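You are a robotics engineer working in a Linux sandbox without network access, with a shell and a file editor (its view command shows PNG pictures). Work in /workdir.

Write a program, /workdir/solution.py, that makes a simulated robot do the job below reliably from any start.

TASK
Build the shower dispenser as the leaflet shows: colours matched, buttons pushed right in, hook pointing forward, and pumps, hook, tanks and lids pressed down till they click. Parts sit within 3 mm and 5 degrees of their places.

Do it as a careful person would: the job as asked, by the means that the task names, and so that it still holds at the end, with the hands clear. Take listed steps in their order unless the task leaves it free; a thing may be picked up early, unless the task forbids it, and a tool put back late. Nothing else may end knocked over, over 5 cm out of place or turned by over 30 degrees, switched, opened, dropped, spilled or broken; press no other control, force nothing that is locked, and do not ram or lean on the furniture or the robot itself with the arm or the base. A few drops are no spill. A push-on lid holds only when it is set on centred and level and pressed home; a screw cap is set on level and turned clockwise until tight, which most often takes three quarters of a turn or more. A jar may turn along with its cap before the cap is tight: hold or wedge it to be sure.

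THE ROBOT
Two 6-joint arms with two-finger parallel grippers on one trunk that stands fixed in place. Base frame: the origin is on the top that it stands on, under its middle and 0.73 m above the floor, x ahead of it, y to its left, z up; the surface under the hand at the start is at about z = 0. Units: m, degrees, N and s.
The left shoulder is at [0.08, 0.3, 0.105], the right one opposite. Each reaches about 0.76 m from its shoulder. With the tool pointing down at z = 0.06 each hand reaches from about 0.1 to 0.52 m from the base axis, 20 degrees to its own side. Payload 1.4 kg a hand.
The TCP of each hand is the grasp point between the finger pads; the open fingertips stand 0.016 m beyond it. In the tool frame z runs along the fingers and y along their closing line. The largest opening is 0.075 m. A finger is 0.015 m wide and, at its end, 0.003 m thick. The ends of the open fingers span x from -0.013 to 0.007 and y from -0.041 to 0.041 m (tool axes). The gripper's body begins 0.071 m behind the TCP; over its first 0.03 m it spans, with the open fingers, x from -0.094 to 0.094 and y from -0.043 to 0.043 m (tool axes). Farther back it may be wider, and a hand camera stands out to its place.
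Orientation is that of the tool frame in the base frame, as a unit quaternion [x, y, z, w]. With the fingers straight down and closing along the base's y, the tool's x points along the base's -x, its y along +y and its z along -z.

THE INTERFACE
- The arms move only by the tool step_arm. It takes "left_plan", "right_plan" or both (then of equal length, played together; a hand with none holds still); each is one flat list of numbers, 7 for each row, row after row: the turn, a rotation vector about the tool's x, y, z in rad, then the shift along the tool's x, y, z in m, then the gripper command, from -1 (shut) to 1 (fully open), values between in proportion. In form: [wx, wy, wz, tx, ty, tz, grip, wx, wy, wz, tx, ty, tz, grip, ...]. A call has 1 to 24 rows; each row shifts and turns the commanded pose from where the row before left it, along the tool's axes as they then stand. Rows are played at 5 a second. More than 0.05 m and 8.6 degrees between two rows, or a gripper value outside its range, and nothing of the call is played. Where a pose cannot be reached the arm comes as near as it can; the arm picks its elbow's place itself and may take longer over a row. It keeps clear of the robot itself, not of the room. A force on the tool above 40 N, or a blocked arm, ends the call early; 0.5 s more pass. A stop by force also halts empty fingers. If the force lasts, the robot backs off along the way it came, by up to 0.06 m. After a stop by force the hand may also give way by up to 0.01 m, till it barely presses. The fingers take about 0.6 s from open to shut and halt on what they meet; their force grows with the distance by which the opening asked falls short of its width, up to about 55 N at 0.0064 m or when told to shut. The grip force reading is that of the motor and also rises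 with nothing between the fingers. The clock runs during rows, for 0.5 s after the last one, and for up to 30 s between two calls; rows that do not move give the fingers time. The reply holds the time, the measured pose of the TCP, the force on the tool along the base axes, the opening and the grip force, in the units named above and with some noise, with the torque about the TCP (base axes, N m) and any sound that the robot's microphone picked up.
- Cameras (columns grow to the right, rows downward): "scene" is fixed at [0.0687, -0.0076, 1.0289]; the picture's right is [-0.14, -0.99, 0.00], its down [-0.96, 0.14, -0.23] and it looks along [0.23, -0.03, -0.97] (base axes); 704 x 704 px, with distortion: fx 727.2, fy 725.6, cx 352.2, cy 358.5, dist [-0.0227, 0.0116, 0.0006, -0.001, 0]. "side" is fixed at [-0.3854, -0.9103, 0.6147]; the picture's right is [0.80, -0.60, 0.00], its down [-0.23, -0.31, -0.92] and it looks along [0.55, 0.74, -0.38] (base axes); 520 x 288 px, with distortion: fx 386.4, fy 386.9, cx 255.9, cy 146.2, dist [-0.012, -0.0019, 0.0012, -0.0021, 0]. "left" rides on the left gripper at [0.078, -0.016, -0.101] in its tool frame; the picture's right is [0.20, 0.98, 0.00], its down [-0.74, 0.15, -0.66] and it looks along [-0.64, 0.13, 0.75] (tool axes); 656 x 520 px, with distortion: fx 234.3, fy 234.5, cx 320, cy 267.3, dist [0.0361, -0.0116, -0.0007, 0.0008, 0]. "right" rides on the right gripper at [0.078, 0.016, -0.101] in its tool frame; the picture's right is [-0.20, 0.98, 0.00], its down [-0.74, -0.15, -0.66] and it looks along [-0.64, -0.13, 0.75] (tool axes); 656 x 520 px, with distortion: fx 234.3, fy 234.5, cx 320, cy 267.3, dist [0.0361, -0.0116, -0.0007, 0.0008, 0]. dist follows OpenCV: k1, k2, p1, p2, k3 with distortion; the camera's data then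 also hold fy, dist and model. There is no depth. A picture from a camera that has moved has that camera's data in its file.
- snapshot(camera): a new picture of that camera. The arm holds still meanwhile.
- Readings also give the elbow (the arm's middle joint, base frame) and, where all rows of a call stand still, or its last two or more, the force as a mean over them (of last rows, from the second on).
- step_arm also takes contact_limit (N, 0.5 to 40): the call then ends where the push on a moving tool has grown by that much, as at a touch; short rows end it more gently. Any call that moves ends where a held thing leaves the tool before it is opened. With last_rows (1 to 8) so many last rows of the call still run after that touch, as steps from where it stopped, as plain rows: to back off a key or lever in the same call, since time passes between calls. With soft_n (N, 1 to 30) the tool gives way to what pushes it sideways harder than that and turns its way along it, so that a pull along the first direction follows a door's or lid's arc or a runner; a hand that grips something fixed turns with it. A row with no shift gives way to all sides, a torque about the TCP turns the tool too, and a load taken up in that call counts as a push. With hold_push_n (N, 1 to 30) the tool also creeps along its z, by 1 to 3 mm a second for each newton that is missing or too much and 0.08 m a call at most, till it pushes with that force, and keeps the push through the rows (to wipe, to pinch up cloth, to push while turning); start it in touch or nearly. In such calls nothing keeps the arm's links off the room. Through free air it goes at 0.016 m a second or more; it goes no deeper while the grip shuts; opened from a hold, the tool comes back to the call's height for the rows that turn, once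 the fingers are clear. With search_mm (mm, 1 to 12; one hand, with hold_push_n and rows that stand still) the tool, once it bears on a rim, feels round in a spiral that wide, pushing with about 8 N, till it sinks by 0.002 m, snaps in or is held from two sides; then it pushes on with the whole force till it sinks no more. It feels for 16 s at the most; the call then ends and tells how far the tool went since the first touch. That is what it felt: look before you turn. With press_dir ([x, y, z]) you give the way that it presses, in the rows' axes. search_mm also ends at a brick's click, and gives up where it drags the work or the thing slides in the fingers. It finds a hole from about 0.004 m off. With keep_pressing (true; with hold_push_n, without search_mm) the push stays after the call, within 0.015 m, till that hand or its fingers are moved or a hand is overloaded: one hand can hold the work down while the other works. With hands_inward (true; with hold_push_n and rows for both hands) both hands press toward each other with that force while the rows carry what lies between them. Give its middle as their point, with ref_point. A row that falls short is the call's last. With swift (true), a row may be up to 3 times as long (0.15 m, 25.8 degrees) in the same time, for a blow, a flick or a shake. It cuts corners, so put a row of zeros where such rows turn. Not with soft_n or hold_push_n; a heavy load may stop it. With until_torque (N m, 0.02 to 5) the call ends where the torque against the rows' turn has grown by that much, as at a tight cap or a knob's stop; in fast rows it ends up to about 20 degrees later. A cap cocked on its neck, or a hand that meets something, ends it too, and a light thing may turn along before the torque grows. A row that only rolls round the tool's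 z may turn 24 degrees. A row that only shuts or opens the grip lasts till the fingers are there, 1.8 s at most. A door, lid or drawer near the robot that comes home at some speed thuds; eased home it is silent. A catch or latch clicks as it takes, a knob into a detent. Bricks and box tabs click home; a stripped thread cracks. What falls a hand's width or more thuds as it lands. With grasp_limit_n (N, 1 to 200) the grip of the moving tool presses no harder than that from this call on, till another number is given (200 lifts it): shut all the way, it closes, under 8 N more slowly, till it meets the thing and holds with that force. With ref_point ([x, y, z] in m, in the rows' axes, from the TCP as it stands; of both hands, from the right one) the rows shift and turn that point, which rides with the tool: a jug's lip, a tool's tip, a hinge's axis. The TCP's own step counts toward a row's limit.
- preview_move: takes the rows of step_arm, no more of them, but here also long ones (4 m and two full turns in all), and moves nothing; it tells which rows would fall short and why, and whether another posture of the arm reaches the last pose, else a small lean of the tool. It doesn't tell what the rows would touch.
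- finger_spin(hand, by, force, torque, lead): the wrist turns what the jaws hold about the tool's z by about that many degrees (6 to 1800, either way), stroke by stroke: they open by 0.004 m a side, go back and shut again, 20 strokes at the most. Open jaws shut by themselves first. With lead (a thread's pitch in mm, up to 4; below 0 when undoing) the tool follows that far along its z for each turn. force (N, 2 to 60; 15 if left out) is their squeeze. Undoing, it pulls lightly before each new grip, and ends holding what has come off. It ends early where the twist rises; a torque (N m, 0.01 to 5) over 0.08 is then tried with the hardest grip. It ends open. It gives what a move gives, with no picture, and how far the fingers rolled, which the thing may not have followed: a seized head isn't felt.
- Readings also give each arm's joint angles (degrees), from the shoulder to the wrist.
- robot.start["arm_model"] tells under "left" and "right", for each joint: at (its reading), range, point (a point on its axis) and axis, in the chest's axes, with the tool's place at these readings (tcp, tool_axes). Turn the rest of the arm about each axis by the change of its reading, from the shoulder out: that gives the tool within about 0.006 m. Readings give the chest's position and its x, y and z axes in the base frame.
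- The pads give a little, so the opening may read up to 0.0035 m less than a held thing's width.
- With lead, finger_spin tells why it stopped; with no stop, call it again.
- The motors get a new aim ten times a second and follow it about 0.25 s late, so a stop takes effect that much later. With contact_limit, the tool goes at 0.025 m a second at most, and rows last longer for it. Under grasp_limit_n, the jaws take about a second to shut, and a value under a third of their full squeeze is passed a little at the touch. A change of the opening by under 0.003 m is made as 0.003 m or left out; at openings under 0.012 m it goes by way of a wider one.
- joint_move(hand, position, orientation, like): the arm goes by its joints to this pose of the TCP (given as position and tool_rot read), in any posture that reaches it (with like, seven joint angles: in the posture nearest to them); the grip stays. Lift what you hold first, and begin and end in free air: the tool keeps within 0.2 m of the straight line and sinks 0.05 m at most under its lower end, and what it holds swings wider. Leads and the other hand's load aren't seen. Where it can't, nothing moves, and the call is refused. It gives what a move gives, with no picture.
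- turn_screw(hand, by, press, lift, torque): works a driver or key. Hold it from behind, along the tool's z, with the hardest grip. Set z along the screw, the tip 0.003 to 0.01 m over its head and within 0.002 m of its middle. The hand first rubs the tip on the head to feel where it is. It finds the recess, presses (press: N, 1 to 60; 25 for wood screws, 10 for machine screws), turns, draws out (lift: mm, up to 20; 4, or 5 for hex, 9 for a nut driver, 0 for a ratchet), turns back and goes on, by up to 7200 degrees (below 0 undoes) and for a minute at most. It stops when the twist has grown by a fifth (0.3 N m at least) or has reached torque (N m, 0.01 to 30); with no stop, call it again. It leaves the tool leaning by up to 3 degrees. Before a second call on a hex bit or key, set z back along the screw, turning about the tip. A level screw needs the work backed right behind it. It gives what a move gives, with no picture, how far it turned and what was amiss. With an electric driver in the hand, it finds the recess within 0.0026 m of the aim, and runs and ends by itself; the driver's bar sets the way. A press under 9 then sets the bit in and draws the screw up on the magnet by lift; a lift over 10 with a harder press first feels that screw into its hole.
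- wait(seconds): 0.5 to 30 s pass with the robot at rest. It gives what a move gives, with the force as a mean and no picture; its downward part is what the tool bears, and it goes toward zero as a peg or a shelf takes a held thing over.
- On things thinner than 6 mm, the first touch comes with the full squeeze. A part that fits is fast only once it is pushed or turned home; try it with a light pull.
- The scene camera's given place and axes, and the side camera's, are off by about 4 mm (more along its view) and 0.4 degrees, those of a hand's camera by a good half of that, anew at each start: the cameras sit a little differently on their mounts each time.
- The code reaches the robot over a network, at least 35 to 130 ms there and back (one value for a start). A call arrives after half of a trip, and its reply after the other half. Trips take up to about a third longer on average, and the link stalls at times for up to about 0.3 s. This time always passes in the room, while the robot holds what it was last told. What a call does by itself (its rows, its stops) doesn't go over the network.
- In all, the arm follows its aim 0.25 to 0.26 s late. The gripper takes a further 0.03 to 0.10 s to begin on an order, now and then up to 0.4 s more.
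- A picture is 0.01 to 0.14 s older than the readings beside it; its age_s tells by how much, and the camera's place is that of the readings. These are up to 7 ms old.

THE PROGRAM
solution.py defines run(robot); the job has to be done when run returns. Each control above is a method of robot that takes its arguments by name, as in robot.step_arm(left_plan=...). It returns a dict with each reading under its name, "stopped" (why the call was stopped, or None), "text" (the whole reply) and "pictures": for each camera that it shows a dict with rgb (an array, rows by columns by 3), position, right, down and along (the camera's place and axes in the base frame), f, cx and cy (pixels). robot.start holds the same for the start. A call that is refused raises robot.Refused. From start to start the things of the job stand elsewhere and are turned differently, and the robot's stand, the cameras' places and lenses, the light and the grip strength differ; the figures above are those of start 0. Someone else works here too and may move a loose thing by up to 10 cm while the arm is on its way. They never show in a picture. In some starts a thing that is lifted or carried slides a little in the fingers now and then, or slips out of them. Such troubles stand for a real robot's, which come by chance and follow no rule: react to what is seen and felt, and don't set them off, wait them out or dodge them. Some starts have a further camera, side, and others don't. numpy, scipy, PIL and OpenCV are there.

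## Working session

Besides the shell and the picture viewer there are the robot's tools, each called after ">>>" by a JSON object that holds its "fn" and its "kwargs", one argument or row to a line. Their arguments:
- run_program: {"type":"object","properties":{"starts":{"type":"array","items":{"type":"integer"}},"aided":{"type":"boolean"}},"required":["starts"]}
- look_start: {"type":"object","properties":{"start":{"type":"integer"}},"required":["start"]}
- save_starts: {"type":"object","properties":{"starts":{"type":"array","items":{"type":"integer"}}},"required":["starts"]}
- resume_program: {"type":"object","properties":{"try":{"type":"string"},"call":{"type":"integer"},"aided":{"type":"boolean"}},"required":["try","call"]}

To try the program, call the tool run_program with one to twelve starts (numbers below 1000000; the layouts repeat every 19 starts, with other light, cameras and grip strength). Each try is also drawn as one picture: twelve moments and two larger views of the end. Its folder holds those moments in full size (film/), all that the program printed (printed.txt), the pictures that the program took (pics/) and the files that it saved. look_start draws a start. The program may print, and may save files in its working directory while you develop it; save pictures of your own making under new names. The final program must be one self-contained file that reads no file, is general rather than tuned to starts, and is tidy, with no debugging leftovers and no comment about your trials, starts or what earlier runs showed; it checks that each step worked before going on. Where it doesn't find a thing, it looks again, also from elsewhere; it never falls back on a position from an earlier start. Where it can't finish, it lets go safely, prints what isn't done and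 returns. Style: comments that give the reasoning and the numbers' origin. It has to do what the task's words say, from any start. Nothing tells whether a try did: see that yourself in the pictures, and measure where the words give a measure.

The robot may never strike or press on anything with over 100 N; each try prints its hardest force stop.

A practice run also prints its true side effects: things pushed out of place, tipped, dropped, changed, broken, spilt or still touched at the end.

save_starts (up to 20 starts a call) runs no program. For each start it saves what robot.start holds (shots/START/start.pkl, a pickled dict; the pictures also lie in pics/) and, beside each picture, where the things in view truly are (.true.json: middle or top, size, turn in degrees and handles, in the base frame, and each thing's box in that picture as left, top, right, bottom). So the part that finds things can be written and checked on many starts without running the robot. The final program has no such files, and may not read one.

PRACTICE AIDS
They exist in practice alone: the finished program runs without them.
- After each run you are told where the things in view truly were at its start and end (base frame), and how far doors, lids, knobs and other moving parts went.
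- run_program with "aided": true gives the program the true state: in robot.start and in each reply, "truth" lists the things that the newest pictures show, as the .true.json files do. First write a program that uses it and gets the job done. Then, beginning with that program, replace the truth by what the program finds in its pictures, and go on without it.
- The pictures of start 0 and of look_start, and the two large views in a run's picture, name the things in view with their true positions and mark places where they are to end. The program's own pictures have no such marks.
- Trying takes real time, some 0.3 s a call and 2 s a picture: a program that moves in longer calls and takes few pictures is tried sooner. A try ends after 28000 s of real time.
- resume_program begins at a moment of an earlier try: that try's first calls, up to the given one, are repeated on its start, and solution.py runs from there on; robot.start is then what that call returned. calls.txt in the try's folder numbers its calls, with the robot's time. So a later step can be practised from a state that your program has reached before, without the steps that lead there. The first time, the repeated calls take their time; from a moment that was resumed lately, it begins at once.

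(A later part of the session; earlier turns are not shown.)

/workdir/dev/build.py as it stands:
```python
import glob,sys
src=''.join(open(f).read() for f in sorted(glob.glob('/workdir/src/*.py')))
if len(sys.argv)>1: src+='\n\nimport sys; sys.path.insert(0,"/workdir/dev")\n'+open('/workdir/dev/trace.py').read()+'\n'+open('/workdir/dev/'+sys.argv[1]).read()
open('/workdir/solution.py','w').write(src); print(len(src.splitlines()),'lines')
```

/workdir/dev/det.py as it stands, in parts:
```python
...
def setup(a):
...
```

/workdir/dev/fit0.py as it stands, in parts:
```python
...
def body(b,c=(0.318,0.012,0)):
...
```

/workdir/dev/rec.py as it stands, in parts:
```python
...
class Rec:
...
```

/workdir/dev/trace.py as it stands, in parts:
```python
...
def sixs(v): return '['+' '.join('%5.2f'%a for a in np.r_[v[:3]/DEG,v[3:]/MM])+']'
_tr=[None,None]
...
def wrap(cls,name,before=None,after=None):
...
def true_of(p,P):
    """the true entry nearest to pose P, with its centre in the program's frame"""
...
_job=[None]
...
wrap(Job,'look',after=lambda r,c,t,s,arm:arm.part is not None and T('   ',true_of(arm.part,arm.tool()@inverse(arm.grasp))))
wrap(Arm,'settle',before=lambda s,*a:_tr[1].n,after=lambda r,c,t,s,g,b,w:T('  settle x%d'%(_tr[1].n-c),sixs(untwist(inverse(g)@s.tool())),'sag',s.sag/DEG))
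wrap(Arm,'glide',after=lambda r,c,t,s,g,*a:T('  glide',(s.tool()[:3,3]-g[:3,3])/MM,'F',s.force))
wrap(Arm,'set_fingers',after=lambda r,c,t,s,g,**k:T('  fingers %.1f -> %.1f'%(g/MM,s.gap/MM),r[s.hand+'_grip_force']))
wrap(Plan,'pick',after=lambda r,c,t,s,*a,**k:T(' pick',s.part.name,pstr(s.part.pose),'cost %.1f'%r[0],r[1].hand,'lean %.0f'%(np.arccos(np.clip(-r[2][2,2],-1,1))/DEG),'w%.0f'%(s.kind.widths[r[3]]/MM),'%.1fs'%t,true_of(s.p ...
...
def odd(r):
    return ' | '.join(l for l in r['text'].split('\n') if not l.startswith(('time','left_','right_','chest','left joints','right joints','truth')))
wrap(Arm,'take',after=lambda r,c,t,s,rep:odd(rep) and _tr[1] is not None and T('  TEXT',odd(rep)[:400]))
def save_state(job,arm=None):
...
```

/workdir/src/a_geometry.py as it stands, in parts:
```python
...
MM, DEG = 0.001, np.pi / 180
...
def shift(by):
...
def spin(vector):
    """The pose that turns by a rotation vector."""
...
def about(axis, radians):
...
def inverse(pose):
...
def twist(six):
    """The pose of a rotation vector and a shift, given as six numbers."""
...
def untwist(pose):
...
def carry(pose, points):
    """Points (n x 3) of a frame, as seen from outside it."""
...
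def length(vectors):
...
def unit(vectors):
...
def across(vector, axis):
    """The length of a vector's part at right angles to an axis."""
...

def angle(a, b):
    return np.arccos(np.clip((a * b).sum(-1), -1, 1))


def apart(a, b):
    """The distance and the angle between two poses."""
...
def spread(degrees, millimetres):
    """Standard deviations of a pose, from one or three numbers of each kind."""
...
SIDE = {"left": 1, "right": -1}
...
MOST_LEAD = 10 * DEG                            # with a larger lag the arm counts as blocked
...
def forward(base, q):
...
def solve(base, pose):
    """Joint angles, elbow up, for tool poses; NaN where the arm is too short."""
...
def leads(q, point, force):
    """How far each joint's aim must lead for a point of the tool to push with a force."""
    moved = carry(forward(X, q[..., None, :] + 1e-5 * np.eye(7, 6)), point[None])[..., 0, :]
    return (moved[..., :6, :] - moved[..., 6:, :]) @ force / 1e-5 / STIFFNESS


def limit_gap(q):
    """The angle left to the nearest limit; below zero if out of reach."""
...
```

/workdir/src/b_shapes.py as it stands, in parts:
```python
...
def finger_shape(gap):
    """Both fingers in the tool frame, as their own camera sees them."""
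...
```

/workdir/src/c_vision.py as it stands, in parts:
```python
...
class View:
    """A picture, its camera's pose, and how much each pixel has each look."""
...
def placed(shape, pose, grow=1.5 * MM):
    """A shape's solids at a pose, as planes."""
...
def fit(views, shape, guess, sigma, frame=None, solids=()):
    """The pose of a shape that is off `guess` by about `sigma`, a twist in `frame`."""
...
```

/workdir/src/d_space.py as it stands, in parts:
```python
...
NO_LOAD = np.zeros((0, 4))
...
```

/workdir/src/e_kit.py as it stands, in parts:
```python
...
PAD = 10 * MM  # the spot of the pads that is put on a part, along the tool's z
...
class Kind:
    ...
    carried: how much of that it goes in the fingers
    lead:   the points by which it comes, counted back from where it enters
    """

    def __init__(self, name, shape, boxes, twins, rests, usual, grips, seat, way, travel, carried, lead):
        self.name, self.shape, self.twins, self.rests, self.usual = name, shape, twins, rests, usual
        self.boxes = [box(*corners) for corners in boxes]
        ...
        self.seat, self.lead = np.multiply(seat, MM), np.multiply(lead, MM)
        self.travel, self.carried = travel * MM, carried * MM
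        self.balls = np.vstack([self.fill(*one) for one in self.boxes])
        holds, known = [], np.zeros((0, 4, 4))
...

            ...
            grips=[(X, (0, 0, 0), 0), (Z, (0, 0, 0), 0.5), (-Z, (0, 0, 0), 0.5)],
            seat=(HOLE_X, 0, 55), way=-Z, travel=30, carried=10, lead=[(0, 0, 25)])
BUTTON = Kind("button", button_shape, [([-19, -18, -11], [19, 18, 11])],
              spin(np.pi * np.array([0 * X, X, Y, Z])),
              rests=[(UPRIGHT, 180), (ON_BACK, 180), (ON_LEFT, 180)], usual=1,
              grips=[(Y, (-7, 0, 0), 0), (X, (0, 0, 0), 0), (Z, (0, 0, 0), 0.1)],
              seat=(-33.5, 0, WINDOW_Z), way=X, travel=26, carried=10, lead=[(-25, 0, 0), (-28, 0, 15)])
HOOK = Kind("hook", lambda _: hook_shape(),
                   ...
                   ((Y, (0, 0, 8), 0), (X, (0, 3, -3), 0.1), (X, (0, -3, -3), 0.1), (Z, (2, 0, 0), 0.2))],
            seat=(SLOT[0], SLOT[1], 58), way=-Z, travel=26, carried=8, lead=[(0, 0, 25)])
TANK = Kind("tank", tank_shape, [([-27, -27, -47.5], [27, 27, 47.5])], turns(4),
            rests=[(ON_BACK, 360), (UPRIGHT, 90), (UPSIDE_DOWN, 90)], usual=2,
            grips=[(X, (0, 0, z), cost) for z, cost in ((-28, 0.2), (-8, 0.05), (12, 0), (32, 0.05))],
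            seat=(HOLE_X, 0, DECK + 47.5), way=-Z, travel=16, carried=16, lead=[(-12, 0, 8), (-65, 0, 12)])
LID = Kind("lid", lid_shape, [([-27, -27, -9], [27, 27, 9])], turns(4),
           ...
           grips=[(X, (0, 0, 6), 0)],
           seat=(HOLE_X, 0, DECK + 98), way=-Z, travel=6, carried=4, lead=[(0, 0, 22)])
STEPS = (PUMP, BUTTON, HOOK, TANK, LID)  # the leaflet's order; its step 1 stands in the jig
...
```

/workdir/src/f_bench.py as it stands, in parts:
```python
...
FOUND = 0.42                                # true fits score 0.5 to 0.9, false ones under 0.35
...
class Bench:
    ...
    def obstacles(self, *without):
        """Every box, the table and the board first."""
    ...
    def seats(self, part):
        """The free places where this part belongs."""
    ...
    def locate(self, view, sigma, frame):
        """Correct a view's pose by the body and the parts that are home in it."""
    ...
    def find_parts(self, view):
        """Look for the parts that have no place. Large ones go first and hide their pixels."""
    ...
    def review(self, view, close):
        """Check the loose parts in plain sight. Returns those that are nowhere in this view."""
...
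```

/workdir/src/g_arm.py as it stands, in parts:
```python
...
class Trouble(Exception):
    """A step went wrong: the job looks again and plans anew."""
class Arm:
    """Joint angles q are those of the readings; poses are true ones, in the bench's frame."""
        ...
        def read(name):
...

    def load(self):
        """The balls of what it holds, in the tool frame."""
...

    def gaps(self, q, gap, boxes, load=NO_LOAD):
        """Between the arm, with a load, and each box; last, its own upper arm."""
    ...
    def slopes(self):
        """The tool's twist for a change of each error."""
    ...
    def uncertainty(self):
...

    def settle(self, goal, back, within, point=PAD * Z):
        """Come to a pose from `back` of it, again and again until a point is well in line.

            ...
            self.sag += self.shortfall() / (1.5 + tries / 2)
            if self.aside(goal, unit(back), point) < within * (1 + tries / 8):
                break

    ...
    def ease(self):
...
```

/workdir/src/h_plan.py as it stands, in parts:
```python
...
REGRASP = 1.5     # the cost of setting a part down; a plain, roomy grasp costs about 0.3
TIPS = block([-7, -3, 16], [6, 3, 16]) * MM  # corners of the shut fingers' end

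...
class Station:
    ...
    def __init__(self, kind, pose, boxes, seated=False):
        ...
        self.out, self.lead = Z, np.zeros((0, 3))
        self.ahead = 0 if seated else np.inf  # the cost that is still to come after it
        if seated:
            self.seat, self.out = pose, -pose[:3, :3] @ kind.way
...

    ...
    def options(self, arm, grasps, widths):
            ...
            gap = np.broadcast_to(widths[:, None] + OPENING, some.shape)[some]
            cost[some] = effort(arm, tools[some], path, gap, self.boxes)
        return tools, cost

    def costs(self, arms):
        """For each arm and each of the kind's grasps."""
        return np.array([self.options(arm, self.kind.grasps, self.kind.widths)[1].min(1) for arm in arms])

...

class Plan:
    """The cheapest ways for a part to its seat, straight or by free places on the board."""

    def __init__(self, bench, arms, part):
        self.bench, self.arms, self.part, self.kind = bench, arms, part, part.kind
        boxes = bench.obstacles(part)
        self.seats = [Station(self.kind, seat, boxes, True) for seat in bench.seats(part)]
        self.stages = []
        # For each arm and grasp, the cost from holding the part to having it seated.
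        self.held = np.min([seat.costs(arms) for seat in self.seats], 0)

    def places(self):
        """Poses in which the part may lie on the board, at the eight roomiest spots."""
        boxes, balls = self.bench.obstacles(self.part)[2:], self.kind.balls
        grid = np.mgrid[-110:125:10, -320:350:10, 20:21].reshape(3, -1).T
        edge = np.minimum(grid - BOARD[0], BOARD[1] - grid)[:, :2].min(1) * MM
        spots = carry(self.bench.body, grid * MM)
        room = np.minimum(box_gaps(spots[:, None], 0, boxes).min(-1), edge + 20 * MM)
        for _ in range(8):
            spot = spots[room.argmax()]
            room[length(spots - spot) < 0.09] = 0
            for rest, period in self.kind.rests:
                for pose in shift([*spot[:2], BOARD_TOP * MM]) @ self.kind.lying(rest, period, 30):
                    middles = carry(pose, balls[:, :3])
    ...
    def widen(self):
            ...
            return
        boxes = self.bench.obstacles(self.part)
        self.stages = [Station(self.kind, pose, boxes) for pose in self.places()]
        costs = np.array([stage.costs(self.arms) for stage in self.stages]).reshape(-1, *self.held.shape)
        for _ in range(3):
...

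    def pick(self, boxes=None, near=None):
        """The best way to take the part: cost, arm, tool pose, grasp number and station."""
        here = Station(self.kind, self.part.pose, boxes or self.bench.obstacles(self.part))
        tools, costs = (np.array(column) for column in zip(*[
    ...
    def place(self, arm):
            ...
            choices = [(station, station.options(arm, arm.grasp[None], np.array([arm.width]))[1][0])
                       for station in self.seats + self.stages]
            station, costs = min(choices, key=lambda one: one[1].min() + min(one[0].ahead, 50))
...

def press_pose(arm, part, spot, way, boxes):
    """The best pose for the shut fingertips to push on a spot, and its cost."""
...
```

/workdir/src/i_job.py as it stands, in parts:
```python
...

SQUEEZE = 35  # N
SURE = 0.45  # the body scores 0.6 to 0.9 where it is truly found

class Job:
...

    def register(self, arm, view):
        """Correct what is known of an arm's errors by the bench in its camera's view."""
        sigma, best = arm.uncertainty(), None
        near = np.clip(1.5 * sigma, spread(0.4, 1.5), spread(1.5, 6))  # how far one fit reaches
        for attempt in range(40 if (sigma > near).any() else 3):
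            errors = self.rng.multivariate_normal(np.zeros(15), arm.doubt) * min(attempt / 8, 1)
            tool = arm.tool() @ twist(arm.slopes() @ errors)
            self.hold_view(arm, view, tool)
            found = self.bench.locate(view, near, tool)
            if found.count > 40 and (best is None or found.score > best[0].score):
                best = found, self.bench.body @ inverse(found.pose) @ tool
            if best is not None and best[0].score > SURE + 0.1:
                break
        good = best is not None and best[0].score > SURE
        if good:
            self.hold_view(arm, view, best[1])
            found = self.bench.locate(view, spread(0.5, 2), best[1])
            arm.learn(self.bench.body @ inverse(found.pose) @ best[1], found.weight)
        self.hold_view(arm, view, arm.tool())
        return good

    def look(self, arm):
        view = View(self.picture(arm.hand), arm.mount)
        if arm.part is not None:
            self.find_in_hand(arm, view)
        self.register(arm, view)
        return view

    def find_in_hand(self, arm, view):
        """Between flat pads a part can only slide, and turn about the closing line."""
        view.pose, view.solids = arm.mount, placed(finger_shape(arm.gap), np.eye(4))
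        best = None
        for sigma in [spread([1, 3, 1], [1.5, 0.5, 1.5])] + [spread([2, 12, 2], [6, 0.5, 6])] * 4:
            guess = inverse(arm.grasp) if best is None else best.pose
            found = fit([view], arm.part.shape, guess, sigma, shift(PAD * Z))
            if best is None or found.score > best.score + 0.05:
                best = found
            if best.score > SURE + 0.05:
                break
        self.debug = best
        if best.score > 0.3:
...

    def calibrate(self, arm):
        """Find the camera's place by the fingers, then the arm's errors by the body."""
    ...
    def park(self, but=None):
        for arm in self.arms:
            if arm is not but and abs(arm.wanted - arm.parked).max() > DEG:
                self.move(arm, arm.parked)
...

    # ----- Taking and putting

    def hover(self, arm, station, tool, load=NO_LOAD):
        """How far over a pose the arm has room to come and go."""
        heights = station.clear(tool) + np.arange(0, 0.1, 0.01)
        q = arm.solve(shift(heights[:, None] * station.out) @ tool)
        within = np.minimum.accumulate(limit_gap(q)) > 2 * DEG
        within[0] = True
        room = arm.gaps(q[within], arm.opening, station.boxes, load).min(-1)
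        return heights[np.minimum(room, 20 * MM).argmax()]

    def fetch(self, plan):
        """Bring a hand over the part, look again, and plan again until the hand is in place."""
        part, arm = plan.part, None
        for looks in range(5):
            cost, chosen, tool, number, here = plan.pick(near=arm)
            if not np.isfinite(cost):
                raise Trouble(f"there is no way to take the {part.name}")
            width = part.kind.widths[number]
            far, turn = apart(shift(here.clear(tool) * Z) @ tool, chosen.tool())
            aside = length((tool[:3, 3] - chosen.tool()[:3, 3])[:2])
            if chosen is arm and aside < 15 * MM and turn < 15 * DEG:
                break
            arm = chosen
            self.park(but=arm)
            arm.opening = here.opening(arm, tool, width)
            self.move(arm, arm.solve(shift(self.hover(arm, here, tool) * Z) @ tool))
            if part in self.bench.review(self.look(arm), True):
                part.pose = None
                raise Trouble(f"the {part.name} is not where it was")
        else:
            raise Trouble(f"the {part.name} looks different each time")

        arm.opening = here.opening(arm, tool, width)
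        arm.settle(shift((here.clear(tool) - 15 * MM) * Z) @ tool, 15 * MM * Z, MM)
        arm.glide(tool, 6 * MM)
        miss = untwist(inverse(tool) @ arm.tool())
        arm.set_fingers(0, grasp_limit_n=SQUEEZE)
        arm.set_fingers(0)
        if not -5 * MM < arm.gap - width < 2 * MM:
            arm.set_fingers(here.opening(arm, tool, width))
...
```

```bash
cd /workdir && python3 - <<'E'
def sub(f,a,b):
    s=open(f).read(); assert s.count(a)==1,(f,a,s.count(a)); open(f,'w').write(s.replace(a,b))
sub('src/a_geometry.py','''def angle(a, b):
''','''def between(a, b):
    """The angle between two unit vectors."""
''')
f='src/e_kit.py'
sub(f,'''    lead:   the points by which it comes, counted back from where it enters
    """

    def __init__(self, name, shape, boxes, twins, rests, usual, grips, seat, way, travel, carried, lead):''',
'''    lead:   the points by which it comes, counted back from where it enters
    slack:  how far beside its seat the play and the chamfers still guide it in
    """

    def __init__(self, name, shape, boxes, twins, rests, usual, grips, seat, way, travel, carried, lead, slack):''')
sub(f,'''        self.travel, self.carried = travel * MM, carried * MM
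''','''        self.travel, self.carried, self.slack = travel * MM, carried * MM, slack * MM
        self.nose = way * (abs(way) @ self.half)  # the middle of the end that goes in first
''')
sub(f,'travel=30, carried=10, lead=[(0, 0, 25)])','travel=30, carried=10, lead=[(0, 0, 25)], slack=2)')
sub(f,'lead=[(-25, 0, 0), (-28, 0, 15)])','lead=[(-25, 0, 0), (-28, 0, 15)], slack=1.7)')
sub(f,'travel=26, carried=8, lead=[(0, 0, 25)])','travel=26, carried=8, lead=[(0, 0, 25)], slack=1.5)')
sub(f,'lead=[(-12, 0, 8), (-65, 0, 12)])','lead=[(-12, 0, 8), (-65, 0, 12)], slack=4)')
sub(f,'lead=[(0, 0, 22)])','lead=[(0, 0, 22)], slack=2.3)')

f='src/h_plan.py'
sub(f,'''            cost[some] = effort(arm, tools[some], path, gap, self.boxes)
''','''            cost[some] = effort(arm, tools[some], path, gap, self.boxes)
        if self.seat is not None:
            # A camera is least sure along its line of sight, so that should run the way in.
            sight = unit((tools @ arm.mount)[..., :3, 3] - self.pose[:3, 3])
            cost += (between(sight, self.out) / (60 * DEG)) ** 2 * 2.2 * MM / self.kind.slack
''')
s=open(f).read()
i=s.index('class Plan:'); j=s.index('    def places(self):'); k=s.index('def press_pose')
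s=s[:i]+'''class Plan:
    """The cheapest ways for a part to its seat, straight or by free places on the board.

    Given boxes to keep free, the part is only to be laid aside, anywhere outside them.
    """

    def __init__(self, bench, arms, part, keep_free=None):
        self.bench, self.arms, self.part, self.kind = bench, arms, part, part.kind
        self.boxes, self.stages = bench.obstacles(part), []
        if keep_free is None:
            self.goals = [Station(self.kind, seat, self.boxes, True) for seat in bench.seats(part)]
        else:
            self.goals = [Station(self.kind, pose, self.boxes)
                          for pose in self.places(keep_free, self.kind.rests[:self.kind.usual])]
        if not self.goals:
            raise Trouble(f"there is no place for the {part.name}")
        # For each arm and grasp, the cost from holding the part to having it at a goal.
        self.held = np.min([goal.costs(arms) for goal in self.goals], 0)

'''+s[j:k]+'''class Push:
    """The best pose of an arm at the end of pushing a part home, and the point that pushes."""

    def __init__(self, arm, kind, seat, boxes):
        self.arm, self.way = arm, seat[:3, :3] @ kind.way
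        # The body stands loose in its jig. A push on a button that slants down by over
        # 11 degrees passes under the jig's back lip, and does not tip the body over it.
        self.direction = unit(self.way - 0.27 * Z)
        self.width = 2 * kind.half[0] if kind is TANK else 0
        if self.width:  # a tank is open above, so it is pushed by its walls
            tools = (seat @ kind.twins[:, None] @ kind.grasps).reshape(-1, 4, 4)
            tools = tools[(tools[:, 2, 2] < -0.5) & (tools[:, 2, 3] > seat[2, 3] + 15 * MM)]
            spot, slant, self.gap = seat[:3, 3], 0, self.width + OPENING
            self.rise = (spot[2] + kind.half[2] - tools[:, 2, 3].min()) + 30 * MM
        else:
            yaw, lean, roll = np.mgrid[0:360:20, 0:75:5, 0:360:30].reshape(3, -1) * DEG
            tools = about(Z, yaw) @ about(Y, np.pi - lean) @ about(Z, roll - yaw)
            tools = tools[between(tools[:, :3, 2], self.way) < 58 * DEG]
            spot, slant, self.gap = carry(seat, -kind.nose[None])[0], between(tools[:, :3, 2], self.way), 0
            self.rise = kind.travel - kind.carried + 25 * MM
            # The corner or edge of the tips that leads is put on the spot.
            corners = carry(tools, TIPS)
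            depth = corners @ self.way
            weight = np.exp((depth - depth.max(1, keepdims=True)) / (0.7 * MM))
            leading = (corners * weight[..., None]).sum(1) / weight.sum(1, keepdims=True)
            tools = shift(spot - leading - self.way * (depth.max(1) - leading @ self.way)[:, None]) @ tools
        path = np.linspace(-self.rise, 0, 4)[:, None, None] * self.way + np.zeros((len(tools), 3))
        cost = effort(arm, tools, path, self.gap, nearby(boxes, spot)) + (slant / (50 * DEG)) ** 2
        points, ok = carry(inverse(tools), spot[None])[:, 0], np.isfinite(cost)
        if ok.any():
            q = arm.solve(tools[ok])
            lead = leads(q + arm.offset, points[ok], self.direction * (15 if kind is BUTTON else HARDEST))
            cost[ok] += 2 * (abs(lead).max(1) / MOST_LEAD) ** 3 + 3 * (limit_gap(q + lead) < 0)
        self.cost, self.tool, self.point = cost.min(), tools[cost.argmin()], points[cost.argmin()]

    def before(self, distance):
        return shift(-distance * self.way) @ self.tool
'''
s=s.replace('''    def places(self):
        """Poses in which the part may lie on the board, at the eight roomiest spots."""
        boxes, balls = self.bench.obstacles(self.part)[2:], self.kind.balls
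''','''    def places(self, keep_free, rests):
        """Poses in which the part may lie on the board, at the eight roomiest spots."""
        boxes, balls = self.boxes[2:] + keep_free, self.kind.balls
''').replace('for rest, period in self.kind.rests:\n                for pose in shift','for rest, period in rests:\n                for pose in shift')
s=s.replace('''        boxes = self.bench.obstacles(self.part)
        self.stages = [Station(self.kind, pose, boxes) for pose in self.places()]
''','''        self.stages = [Station(self.kind, pose, self.boxes) for pose in self.places([], self.kind.rests)]
''').replace('for station in self.seats + self.stages]','for station in self.goals + self.stages]')
s=s.replace('''        self.ahead = 0 if seated else np.inf  # the cost that is still to come after it
''','''        self.ahead = 0  # the cost that is still to come after it
''').replace('def pick(self, boxes=None, near=None):','def pick(self, near=None):').replace('boxes or self.bench.obstacles(self.part))','self.bench.obstacles(self.part))')
s=s.replace('''TIPS = block''','''HARDEST = 36      # N; friction takes a tenth of it, and the robot stops at 40
TIPS = block''')
open(f,'w').write(s)
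sub('src/a_geometry.py','''    moved = carry(forward(X, q[..., None, :] + 1e-5 * np.eye(7, 6)), point[None])[..., 0, :]''',
'''    moved = carry(forward(X, q[..., None, :] + 1e-5 * np.eye(7, 6)), point[..., None, None, :])[..., 0, :]''')

f='src/i_job.py'
s=open(f).read()
s=s.replace('SQUEEZE = 35  # N\n','')
i=s.index('    def register(self, arm, view):'); j=s.index('    def calibrate(self, arm):'); k=s.index('    # ----- Taking and putting')
s=s[:i]+'''    def register(self, arm, view):
        """Correct what is known of an arm's errors by the bench in its camera's view."""
        sigma, best = arm.uncertainty(), None
        near = np.clip(1.5 * sigma, spread(0.5, 2), spread(1.5, 6))  # how far one fit reaches
        for attempt in range(40 if (sigma > near).any() else 6):
            errors = self.rng.multivariate_normal(np.zeros(15), arm.doubt) * min(attempt / 4, 1)
            tool = arm.tool() @ twist(arm.slopes() @ errors + near * self.rng.normal(size=6) * (attempt > 0))
            self.hold_view(arm, view, tool)
            found = self.bench.locate(view, near, tool)
            if found.count > 40 and (best is None or found.merit > best[0].merit):
                best = found, self.bench.body @ inverse(found.pose) @ tool
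            if best is not None and best[0].score > SURE + 0.15:
                break
        good = best is not None and best[0].score > SURE
        if good:
            self.hold_view(arm, view, best[1])
            found = self.bench.locate(view, spread(0.5, 2), best[1])
            arm.learn(self.bench.body @ inverse(found.pose) @ best[1], found.weight)
        self.hold_view(arm, view, arm.tool())
        return good

    def look(self, arm):
        view = View(self.picture(arm.hand), arm.mount)
        self.register(arm, view)
        if arm.part is not None:
            self.find_in_hand(arm, view)
        return view

    def find_in_hand(self, arm, view):
        """Between flat pads a part can only slide, and turn about the closing line."""
        tool, solids = arm.tool(), self.bench.solids()
        view.solids = placed(finger_shape(arm.gap), tool)
        guess, pads = tool @ inverse(arm.grasp), tool @ shift(PAD * Z)
        best = fit([view], arm.part.shape, guess, spread([0.7, 2.5, 0.7], [1.2, 0.4, 1.2]), pads, solids)
        if best.score < SURE + 0.1:  # it may have slipped
            slipped = pads @ twist(spread([0, 15, 0], [7, 0, 7]) * self.rng.normal(size=(12, 6))) @ inverse(pads)
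            found = max((fit([view], arm.part.shape, one @ guess, spread([1, 8, 1], [4, 0.4, 4]), pads, solids)
                         for one in slipped), key=lambda one: one.merit)
            if found.score > max(best.score + 0.15, FOUND) and found.merit > best.merit:
                best = found
        self.debug = best
        if best.score > 0.35:
            arm.grasp = inverse(best.pose) @ tool
        self.hold_view(arm, view, tool)

'''+s[j:k]+'''    # ----- Taking and putting

    def hover(self, arm, station, tool, load=NO_LOAD):
        """A pose over another in which the arm has room to come and go."""
        poses = shift((station.clear(tool) + np.arange(0, 0.1, 0.01)[:, None]) * station.out) @ tool
        q = arm.solve(poses)
        within = np.minimum.accumulate(limit_gap(q)) > 2 * DEG
        within[0] = True
        room = arm.gaps(q[within], arm.opening, station.boxes, load).min(-1)
        return poses[np.minimum(room, 20 * MM).argmax()]

    @staticmethod
    @contextlib.contextmanager
    def way_out(arm, *poses):
        """At close quarters, trouble first takes the hand back by these poses."""
        try:
            yield
        except Trouble:
            with contextlib.suppress(Trouble):
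                arm.ease()
                if arm.part is None and arm.opening == 0 and arm.gap > 3 * MM:
                    arm.set_fingers(arm.gap + OPENING)
                for pose in poses:
                    arm.glide(pose, 5 * MM)
            raise

    def fetch(self, plan):
        """Bring a hand over the part, look again, and plan again until the hand is in place."""
        part, arm = plan.part, None
        for _ in range(5):
            cost, chosen, tool, number, here = plan.pick(near=arm)
            if not np.isfinite(cost):
                raise Trouble(f"there is no way to take the {part.name}")
            width, off = part.kind.widths[number], inverse(chosen.tool()) @ tool
            if chosen is arm and across(off[:3, 3], arm.tool()[2, :3]) < 15 * MM \\
                    and length(untwist(off)[:3]) < 15 * DEG:
                break
            arm = chosen
            self.park(but=arm)
            arm.opening = here.opening(arm, tool, width)
            self.move(arm, arm.solve(self.hover(arm, here, tool)))
            if part in self.bench.review(self.look(arm), True):
                part.pose = None
                raise Trouble(f"the {part.name} is not where it was")
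        else:
            raise Trouble(f"the {part.name} looks different each time")

        arm.opening = here.opening(arm, tool, width)
        with self.way_out(arm, shift(here.clear(tool) * Z) @ tool):
            arm.settle(shift((here.clear(tool) - 15 * MM) * Z) @ tool, 15 * MM * Z, 1.3 * MM)
            arm.glide(tool, 6 * MM)
            miss = untwist(inverse(tool) @ arm.tool())
            arm.set_fingers(0)
            if not -5 * MM < arm.gap - width < 2 * MM:
                raise Trouble(f"the fingers did not close on the {part.name}")
            # The pads centre and square the part, so only the rest of the miss stays.
            arm.grasp = inverse(part.pose) @ tool @ twist(miss * [0, 1, 0, 1, 0, 1])
            arm.part, arm.width, part.held, part.pose = part, width, True, None
            arm.glide(self.hover(arm, here, tool, arm.load()))
        self.look(arm)
        return arm

    def deliver(self, plan, arm):
        """Take the held part to its next station, planned anew if it has shifted on the way."""
        for _ in range(3):
            station, pose = plan.place(arm)
            grasp = arm.grasp
            if station.seat is None:
                self.move(arm, arm.solve(self.hover(arm, station, pose @ grasp, arm.load())))
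            else:
                self.move(arm, arm.solve(shift(station.lead[-1]) @ pose @ grasp))
            self.look(arm)
            far, turn = apart(grasp, arm.grasp)
            if far < 3 * MM and turn < 5 * DEG:
                break
        (self.set_down if station.seat is None else self.insert)(arm, station, pose)
        return station

    def let_go(self, arm, station):
        part, tool = arm.part, arm.tool()
        part.pose, part.held, arm.part = tool @ inverse(arm.grasp), False, None
        arm.set_fingers(arm.width + OPENING)
        arm.opening = station.opening(arm, tool, arm.width)
        arm.glide(self.hover(arm, station, tool), 6 * MM)

    def set_down(self, arm, station, pose):
        part, tool = arm.part, pose @ arm.grasp
        with self.way_out(arm, shift(station.clear(tool) * Z) @ tool):
            arm.glide(shift(8 * MM * Z) @ tool)
            arm.glide(shift(-2 * MM * Z) @ tool, 3 * MM)
            self.let_go(arm, station)
        part.pose = pose

    def insert(self, arm, station, pose):
        """Peck at the seat until the part sinks in: line it up, go in lightly, else lift it off."""
        part, kind, out = arm.part, arm.part.kind, station.out
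        clearance = kind.carried + 3 * MM
        back = 14 * MM * unit(station.lead[0] - out * clearance)
        side = np.cross(out, station.seat[:3, 1])
        with self.way_out(arm, *(shift(np.vstack([out * clearance, station.lead])) @ pose @ arm.grasp)):
            for lead in station.lead[-2::-1]:
                arm.glide(shift(lead) @ pose @ arm.grasp)
            for peck in range(9):
                # Should the camera mislead, later pecks go round its aim, 137 degrees apart.
                nudge = spin(out * peck * 137 * DEG)[:3, :3] @ side * 0.4 * kind.slack * max(peck - 1, 0) ** 0.5
                goal = shift(nudge) @ pose
                for _ in range(3):
                    gate = shift(out * clearance) @ goal @ arm.grasp
                    nose = carry(inverse(arm.grasp), kind.nose[None])[0]
                    arm.settle(gate, back, out, nose, 0.4 * kind.slack)
                    self.look(arm)
                    if arm.aside(shift(out * clearance) @ goal @ arm.grasp, out, nose) < 0.6 * kind.slack:
                        break
                if self.sink(arm, station, goal @ arm.grasp, nose):
                    part.seat = station.seat
                    return self.let_go(arm, station)
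                arm.glide(shift(out * clearance) @ goal @ arm.grasp, 4 * MM)
            raise Trouble(f"the {part.name} does not go into its seat")

    def sink(self, arm, station, goal, nose):
        """Go in with a few newtons. Tells whether the part is more than half as deep as was meant."""
        def short():
            end = carry(arm.tool() @ inverse(arm.grasp), kind.nose[None]) - carry(station.pose, kind.nose[None])
            return end[0] @ station.out

        kind = arm.part.kind
        arm.glide(goal, 2.5 * MM)
        for force in (4, 7):
            if short() > 2 * MM:
                arm.bear(goal, -station.out, nose, -force * station.out)
        arm.ease()
        self.look(arm)
        return short() < 0.5 * kind.carried

    # ----- Pressing home

    def measure(self, part, view):
        """By how much a part stands proud of its seat. Raises if it is not in there."""
        kind, out = part.kind, -part.seat[:3, :3] @ part.kind.way
        sigma = spread(1.5, 0.6 + 3 * abs(kind.way))
        found = max((fit([view], part.shape, shift(out * proud) @ part.seat, sigma, solids=self.bench.solids(part))
                     for proud in np.arange(0, kind.travel, 5 * MM)), key=lambda one: one.merit)
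        self.debug = found
        if found.score < 0.35:
            part.seat = part.pose = None
            raise Trouble(f"the {part.name} is not in its seat")
        part.pose = found.pose
        return (found.pose[:3, 3] - part.seat[:3, 3]) @ out

    def best_push(self, part, seat):
        """An arm that is out already is worth something."""
        return min((Push(arm, part.kind, seat, self.bench.obstacles(part)) for arm in self.arms),
                   key=lambda push: push.cost + 0.5 * push.arm.is_parked())

    def press(self, part):
        """Push harder step by step until the part clicks."""
        push = self.best_push(part, part.seat)
        if not np.isfinite(push.cost):
            raise Trouble(f"there is no room to press the {part.name}")
        arm, back = push.arm, -15 * MM * push.way
        self.park(but=arm)
        arm.opening = push.gap + 5 * MM * (push.gap > 0)
        self.move(arm, arm.solve(push.before(push.rise)))
        proud = max(self.measure(part, self.look(arm)), 0)
        clicks = arm.clicks
        with self.way_out(arm, push.before(push.rise)):
            arm.settle(push.before(push.rise - 18 * MM if push.width else proud + 5 * MM),
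                       back, push.way, push.point, 1.2 * MM)
            if push.width:
                arm.glide(push.before(proud), 5 * MM)
                arm.set_fingers(0)
            arm.glide(push.tool, 3 * MM)
            for force in np.linspace(6, HARDEST, 6):
                if arm.clicks == clicks:
                    arm.bear(push.tool, push.way, push.point, force * push.direction)
            arm.ease()
            if push.width:
                arm.set_fingers(push.gap)
            arm.glide(push.before(push.rise), 6 * MM)
        proud = self.measure(part, self.look(arm))
        if arm.clicks == clicks and proud > 1.5 * MM:
            raise Trouble(f"the {part.name} did not go home")
        part.home, part.pose = True, part.seat

    # ----- The order of work

    def advance(self, waiting):
        """Bring one of the parts of the present step nearer to being home."""
        seated = [part for part in waiting if part.seat is not None]
        if seated:
            seated[0].attempts += 1
            return self.press(seated[0])
        self.survey()
        plans = [Plan(self.bench, self.arms, part) for part in waiting if part.pose is not None]
        if not plans:
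            raise Trouble("missing")
        plan = min(plans, key=lambda plan: plan.pick()[0] + plan.part.attempts)
        plan.part.attempts += 1
        for _ in range(4):
            if self.deliver(plan, self.fetch(plan)).seat is not None:
                break
            plan = Plan(self.bench, self.arms, plan.part)

    def recover(self):
        """Empty the hands: what has slipped out is looked for anew, what is held is laid down."""
        for arm in self.arms:
            part = arm.part
            if part is not None and arm.gap < arm.width - 6 * MM:
                arm.part, part.held = None, False
            elif part is not None:
                self.look(arm)
                self.deliver(Plan(self.bench, self.arms, part, keep_free=[]), arm)

    def work(self):
        self.begin()
        setbacks = 0
        for kind in STEPS:
            while waiting := [part for part in self.bench.parts if part.kind is kind and not part.home]:
                try:
                    self.recover()
                    self.advance(waiting)
                except Trouble as trouble:
                    setbacks += 1
                    if setbacks > 6:
                        raise
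                    self.report(trouble)
        self.park()

    def report(self, trouble):
        print(f"Setback: {trouble}.")
'''
s=s.replace('''            if arm is not but and abs(arm.wanted - arm.parked).max() > DEG:''','''            if arm is not but and not arm.is_parked():''')
s=s.replace('arm.settle(shift((here.clear(tool) - 15 * MM) * Z) @ tool, 15 * MM * Z, 1.3 * MM)','arm.settle(shift((here.clear(tool) - 15 * MM) * Z) @ tool, 15 * MM * Z, Z, PAD * Z, 1.3 * MM)')
s=s.replace('SURE = 0.45 ','SURE = 0.5 ')
open(f,'w').write(s)
f='src/g_arm.py'
sub(f,'def settle(self, goal, back, within, point=PAD * Z):','def settle(self, goal, back, axis, point, within):')
sub(f,'self.aside(goal, unit(back), point)','self.aside(goal, axis, point)')
sub(f,'''    def load(self):''','''    def is_parked(self):
        return abs(self.wanted - self.parked).max() < DEG

    def load(self):''')

f='dev/trace.py'
s=open(f).read()
s=s.replace("after=lambda r,c,t,s,g,b,w:T('  settle x%d'%(_tr[1].n-c),sixs(untwist(inverse(g)@s.tool())),'sag',s.sag/DEG))","after=lambda r,c,t,s,g,b,ax,p,w:T('  settle x%d'%(_tr[1].n-c),'%.1f'%(s.aside(g,ax,p)/MM),sixs(untwist(inverse(g)@s.tool()))))")
s=s.replace("after=lambda r,c,t,s,g,**k:T('  fingers %.1f -> %.1f'%(g/MM,s.gap/MM),r[s.hand+'_grip_force']))","after=lambda r,c,t,s,g,**k:T('  fingers %.1f -> %.1f'%(g/MM,s.gap/MM),_tr[1].last[s.hand+'_grip_force']))")
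s=s.replace("'chest','left joints','right joints','truth')","'chest','left joints','right joints','truth','stops so far')")
s+='''wrap(Arm,'bear',after=lambda r,c,t,s,g,w,p,F:T('  bear %.0f'%length(F),(carry(s.tool(),p[None])-carry(g,p[None]))[0]/MM,'F',s.force,'lag %.1f'%(abs(s.aim-s.q).max()/DEG)))
wrap(Job,'measure',after=lambda r,c,t,s,p,v:T('  measure %.1f %.2f/%d'%(r/MM,s.debug.score,s.debug.count),sixs(untwist(inverse(p.seat)@p.pose)),true_of(p,p.pose)))
wrap(Job,'sink',before=lambda s,arm,st,*a:T(' gate',sixs(untwist(inverse(shift(st.out*(arm.part.kind.carried+3*MM))@a[0]@inverse(arm.grasp))@arm.tool()@inverse(arm.grasp)))),after=lambda r,c,t,s,arm,st,*a:T(' sink',r,((arm.tool()@inverse(arm.grasp))[:3,3]-st.pose[:3,3])/MM))
wrap(Job,'best_push',after=lambda r,c,t,s,p,seat:T(' push',p.name,r.arm.hand,'cost %.1f lean %.0f'%(r.cost,between(r.tool[:3,2],-Z)/DEG),'%.1fs'%t))
wrap(Job,'report',before=lambda s,tr:T('TROUBLE',tr))
wrap(Job,'advance',before=lambda s,w:(save_state(s),T('ADVANCE',[p.name for p in w])))
'''
open(f,'w').write(s)
E
cat > dev/x5.py <<'E'
def run(robot):
    R=Rec(robot); _tr[:]=[open('trace.txt','w'),R]; job=_job[0]=Job(R)
    try: job.work(); T('DONE')
    except Exception: T(traceback.format_exc()); print('failed')
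E
cat > dev/t23.py <<'E'
from det import *
class Fake:
    start=pickle.load(open('../shots/0/start.pkl','rb'))
arms=[Arm(Fake,h) for h in SIDE]
print({k.name:len(k.grasps) for k in STEPS})
for a in sys.argv[1:]:
    fn='/tmp/bench_%s.pkl'%a.split('/')[-1]
    v,b,T,s=setup(a)
    if os.path.exists(fn):
        for p,P in zip(b.parts,pickle.load(open(fn,'rb'))): p.pose=P
    else: b.find_parts(v); pickle.dump([p.pose for p in b.parts],open(fn,'wb'))
    print(a,b.body[:2,3])
    for kind in STEPS:
        for p in sorted([p for p in b.parts if p.kind is kind],key=lambda p:p.colour!='pink'):
            o=[]; t=time.time()
            for it in range(4):
                if p.pose is None: o.append('missing'); break
                plan=Plan(b,arms,p); c,arm,tool,j,here=plan.pick()
                if not np.isfinite(c): o.append('NOWAY'); break
                arm.grasp,arm.width=kind.grasps[j],kind.widths[j]; st,pose=plan.place(arm); t2=pose@arm.grasp
                o.append('%.1f %s w%.0f lean %.0f->%.0f%s'%(c,arm.hand[0],arm.width*1e3,np.arccos(-tool[2,2])/DEG,np.arccos(-t2[2,2])/DEG,'xy'[int(abs(t2[1,1])>.7)]+' ray %.0f'%(between(unit((t2@arm.mount)[:3,3]-pose[:3,3]),st.out)/DEG) if st.seat is not None else ' stage(%.2f %.2f up%s)'%(*pose[:2,3],np.rint(pose[2,:3]).astype(int))))
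                p.pose=pose
                if st.seat is not None: break
            seat=st.seat if st.seat is not None and o[-1][0] not in 'mN' else b.seats(p)[0]
            p.pose=p.seat=seat
            pr=[Push(arm,kind,seat,b.obstacles(p)) for arm in arms]
            print('  %-13s'%p.name,' | '.join(o),'   press',' '.join('%.1f/%.0f'%(x.cost,between(x.tool[:3,2],-Z)/DEG) for x in pr),'%.1fs'%(time.time()-t))
E
cd dev && python3 t23.py ../runs/007_start21 ../runs/007_start19 ../runs/006_start6
```

```text
{'pump': 42, 'button': 72, 'hook': 214, 'tank': 127, 'lid': 36}
../runs/007_start21 [0.32 0.01]
  pump          2.6 l w24 lean 40->50y ray 16    press 2.6/15 1.7/10 1.1s
  pump          2.6 l w24 lean 40->50y ray 16    press 1.8/10 2.4/15 1.1s
  pump          2.8 r w24 lean 31->50y ray 16    press 1.3/10 3.4/15 1.1s
  pink button   1.8 r w36 lean 40->40y ray 15    press 1.7/50 1.8/50 0.0s
  blue button   1.7 r w36 lean 12->30y ray 24    press 1.5/55 1.6/50 0.0s
  green button  3.1 l w36 lean 0->0 stage(0.26 0.22 up[ 0  0 -1]) | 1.3 r w36 lean 40->40y ray 15    press 1.8/50 1.7/50 0.9s
  hook          4.5 l w24 lean 40->50 stage(0.26 0.22 up[0 0 1]) | 1.5 l w16 lean 40->40y ray 8    press 3.3/20 1.2/10 2.0s
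  pink tank     3.5 l w54 lean 30->30 stage(0.24 -0.18 up[0 1 0]) | 1.7 r w54 lean 40->50x ray 73    press 2.4/20 2.7/30 1.0s
  blue tank     3.1 r w54 lean 20->20 stage(0.24 -0.18 up[0 1 0]) | 1.4 l w54 lean 30->60x ray 21    press 1.8/20 6.5/30 1.0s
  green tank    3.6 l w54 lean 30->30 stage(0.24 -0.18 up[0 1 0]) | 1.7 r w54 lean 40->50x ray 73    press 5.5/30 2.2/20 1.0s
  pink lid      2.2 r w54 lean 30->30x ray 63    press 2.3/20 3.1/20 0.1s
  blue lid      1.5 l w54 lean 30->30x ray 8    press 1.8/20 6.2/25 0.1s
  green lid     2.2 r w54 lean 30->30x ray 63    press 3.5/20 2.2/20 0.1s
../runs/007_start19 [0.32 0.01]
  pump          4.1 l w24 lean 15->0 stage(0.22 0.14 up[ 0 -1  0]) | 1.6 r w24 lean 50->40y ray 8    press 1.8/10 2.4/15 1.3s
  pump          3.2 r w24 lean 40->50y ray 16    press 2.6/15 1.7/10 1.3s
  pump          4.1 l w24 lean 0->0 stage(0.22 0.14 up[0 1 0]) | 1.9 r w24 lean 50->40y ray 8    press 1.3/10 3.4/15 1.3s
  pink button   1.3 r w36 lean 40->40y ray 15    press 1.7/50 1.8/50 0.1s
  blue button   3.2 r w36 lean 0->0 stage(0.22 -0.04 up[0 0 1]) | 1.3 l w36 lean 40->40y ray 15    press 1.5/55 1.6/50 1.0s
  green button  3.1 l w38 lean 3->0 stage(0.26 0.22 up[ 0  0 -1]) | 1.3 r w36 lean 40->40y ray 15    press 1.8/50 1.7/50 1.1s
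  hook          2.9 r w24 lean 50->40x ray 9    press 3.3/20 1.2/10 2.0s
  pink tank     1.0 l w54 lean 30->30x ray 54    press 2.4/20 2.7/30 0.0s
  blue tank     3.1 r w54 lean 10->10 stage(0.24 -0.18 up[0 1 0]) | 1.3 l w54 lean 40->50x ray 13    press 1.8/20 6.5/30 0.9s
  green tank    3.6 l w54 lean 50->40 stage(0.41 0.33 up[0 0 1]) | 1.0 l w54 lean 30->30x ray 54    press 5.5/30 2.2/20 1.0s
  pink lid      2.1 r w54 lean 18->30x ray 63    press 2.3/20 3.1/20 0.1s
  blue lid      1.5 l w54 lean 30->30x ray 8    press 1.8/20 6.2/25 0.1s
  green lid     2.2 r w54 lean 30->30x ray 63    press 3.5/20 2.2/20 0.1s
../runs/006_start6 [0.27 0.06]
  pump          3.6 l w24 lean 10->10 stage(0.17 0.01 up[ 0 -1  0]) | 1.7 l w24 lean 50->40y ray 8    press 1.0/10 2.6/15 1.4s
  pump          3.8 l w24 lean 20->20 stage(0.17 0.01 up[0 1 0]) | 1.7 r w24 lean 50->40y ray 8    press 1.5/15 1.7/10 1.2s
  pump          3.5 r w24 lean 0->0 stage(0.17 0.01 up[0 1 0]) | 1.7 l w24 lean 50->40y ray 8    press 0.7/10 3.9/20 1.3s
  pink button   7.9 l w38 lean 0->0 stage(0.17 0.01 up[ 0  0 -1]) | 6.0 r w36 lean 0->0y ray 123    press 3.2/45 4.9/45 1.9s
  blue button   NOWAY    press 1.9/50 4.0/40 1.0s
  green button  9.4 r w36 lean 40->40 stage(0.17 0.01 up[0 0 1]) | 6.2 l w36 lean 0->0y ray 122    press 3.8/35 3.9/35 1.9s
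  hook          0.9 l w16 lean 20->20y ray 15    press 2.0/10 1.3/10 0.2s
  pink tank     2.5 l w54 lean 30->60x ray 90    press 1.3/20 3.6/20 0.0s
  blue tank     2.0 l w54 lean 30->60x ray 24    press 1.4/20 8.9/30 0.0s
  green tank    3.4 r w54 lean 50->40 stage(0.37 -0.11 up[0 0 1]) | 0.9 r w54 lean 30->30x ray 55    press 1.8/20 2.1/20 1.1s
  pink lid      1.5 r w54 lean 40->40y ray 8    press 1.4/20 3.4/25 0.1s
  blue lid      1.6 l w54 lean 30->30x ray 8    press 1.4/20 10.1/40 0.1s
  green lid     2.0 r w54 lean 30->30x ray 63    press 2.0/20 2.3/20 0.1s
```

```bash
cd /workdir && python3 dev/build.py x5.py && python3 -c "import ast;ast.parse(open('solution.py').read())"
```

```text
1903 lines
```

>>> {"fn": "run_program", "kwargs": {
  "starts": [19,21],
  "aided": true
}}

```text
start 19: the program ran to its end; ended at 479 s after 201 calls; force stops 0; side effects: sd pump0 is still touched; picture: runs/012_start19/film.png
truly, at the start (base frame, m): blue push button middle [0.257, -0.278, 0.023], turned 70.0 degrees; pink push button middle [0.255, 0.2, 0.023], turned 135.0 degrees; green push button middle [0.196, 0.261, 0.023], turned 82.0 degrees; pump unit middle [0.488, 0.269, 0.012], turned 53.0 degrees; blue shampoo tank middle [0.366, -0.174, 0.039], turned 85.0 degrees; blue tank lid middle [0.31, 0.34, 0.021], turned -80.0 degrees; pump unit middle [0.336, 0.217, 0.024], turned 64.0 degrees; pink conditioner tank middle [0.412, 0.305, 0.06], turned -90.0 degrees; pink tank lid middle [0.448, -0.261, 0.021], turned -148.0 degrees; pump unit middle [0.356, -0.303, 0.024], turned 158.0 degrees; green body wash tank middle [0.408, 0.168, 0.039], turned 168.0 degrees; green tank lid middle [0.322, -0.25, 0.021], turned -90.0 degrees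; flannel hook middle [0.242, -0.149, 0.02], turned -110.0 degrees; small yellow t-shirt middle [0.407, 0.529, 0.028], its own corners (two of the hem, then the upper outer ends) [[0.344, 0.547, 0.002], [0.373, 0.46, 0.002], [0.403, 0.433, 0.001], [0.363, 0.611, 0.001]], the middle of its top edge [0.507, 0.508, 0.002], 20% lying open; brown work board middle [0.322, 0.025, 0.01], turned -90.0 degrees; dispenser body middle [0.318, 0.012, 0.057], turned -90.0 degrees
truly, at the end (base frame, m): blue push button middle [0.257, -0.278, 0.023], turned 70.0 degrees; pink push button middle [0.255, 0.2, 0.023], turned 135.0 degrees; green push button middle [0.196, 0.261, 0.023], turned 82.0 degrees; pump unit middle [0.218, -0.217, 0.091], turned 144.0 degrees; blue shampoo tank middle [0.366, -0.174, 0.039], turned 86.0 degrees; blue tank lid middle [0.31, 0.34, 0.021], turned -80.0 degrees; pump unit middle [0.335, 0.218, 0.024], turned 153.0 degrees; pink conditioner tank middle [0.412, 0.305, 0.06], turned -90.0 degrees; pink tank lid middle [0.448, -0.261, 0.021], turned -148.0 degrees; pump unit middle [0.326, 0.025, 0.055], turned 177.0 degrees; green body wash tank middle [0.408, 0.168, 0.039], turned 168.0 degrees; green tank lid middle [0.322, -0.25, 0.021], turned -90.0 degrees; flannel hook middle [0.242, -0.149, 0.02], turned -110.0 degrees; folded pink t-shirt middle [0.218, -0.247, -0.131], turned -90.0 degrees; folded blue t-shirt middle [0.225, -0.25, -0.152], turned -91.0 degrees; dispenser body middle [0.318, 0.012, 0.057], turned -90.0 degrees
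Setback: the pump is not in its seat.
Setback: the right arm is held up.
Setback: the right arm is held up.
Setback: the right arm was stopped: out of reach.
Setback: the right arm was stopped: out of reach.
Setback: the right arm was stopped: out of reach.
failed

start 21: the program ran to its end; ended at 640 s after 273 calls; force stops 0; side effects: none; picture: runs/012_start21/film.png
truly, at the start (base frame, m): blue push button middle [0.274, -0.345, 0.019], turned 6.0 degrees; pink push button middle [0.234, 0.187, 0.023], turned -90.0 degrees; green push button middle [0.237, 0.285, 0.023], turned -90.0 degrees; pump unit middle [0.293, 0.221, 0.024], turned -171.0 degrees; blue shampoo tank middle [0.432, -0.167, 0.039], turned -2.0 degrees; blue tank lid middle [0.322, 0.33, 0.021], turned -90.0 degrees; pump unit middle [0.333, 0.265, 0.024], turned -88.0 degrees; pink conditioner tank middle [0.448, 0.263, 0.039], turned -11.0 degrees; pink tank lid middle [0.412, -0.275, 0.021], turned -90.0 degrees; pump unit middle [0.426, -0.351, 0.017], turned -142.0 degrees; green body wash tank middle [0.412, 0.158, 0.039], turned -44.0 degrees; green tank lid middle [0.325, -0.235, 0.021], turned 149.0 degrees; flannel hook middle [0.254, -0.186, 0.02], turned -158.0 degrees; small yellow t-shirt middle [0.407, 0.529, 0.028], its own corners (two of the hem, then the upper outer ends) [[0.344, 0.547, 0.002], [0.373, 0.46, 0.002], [0.403, 0.433, 0.001], [0.363, 0.611, 0.001]], the middle of its top edge [0.507, 0.508, 0.002], 20% lying open; brown work board middle [0.322, 0.025, 0.01], turned -90.0 degrees; dispenser body middle [0.318, 0.012, 0.057], turned -90.0 degrees
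truly, at the end (base frame, m): blue push button middle [0.273, -0.349, 0.018], turned 0.0 degrees; pink push button middle [0.234, 0.187, 0.023], turned -90.0 degrees; green push button middle [0.237, 0.285, 0.023], turned -90.0 degrees; pump unit middle [0.326, -0.039, 0.055], turned 167.0 degrees; blue shampoo tank middle [0.432, -0.167, 0.039], turned -2.0 degrees; blue tank lid middle [0.322, 0.33, 0.021], turned -90.0 degrees; pump unit middle [0.325, 0.089, 0.055], turned -140.0 degrees; pink conditioner tank middle [0.448, 0.263, 0.039], turned -11.0 degrees; pink tank lid middle [0.412, -0.275, 0.021], turned -90.0 degrees; pump unit middle [0.325, 0.025, 0.055], turned 137.0 degrees; green body wash tank middle [0.412, 0.158, 0.039], turned -45.0 degrees; green tank lid middle [0.325, -0.235, 0.021], turned 149.0 degrees; flannel hook middle [0.254, -0.186, 0.02], turned -158.0 degrees
truly, parts that move: teal gift box inner wall turns from 90 (shut) to 0 (open) degrees: -0 at the start, -0 to -0 on the way, -0 at the end
Setback: the pump is not in its seat.
Setback: the left arm is held up.
Setback: the left arm is held up.
Setback: the pump is not in its seat.
Setback: missing.
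Setback: missing.
failed
```

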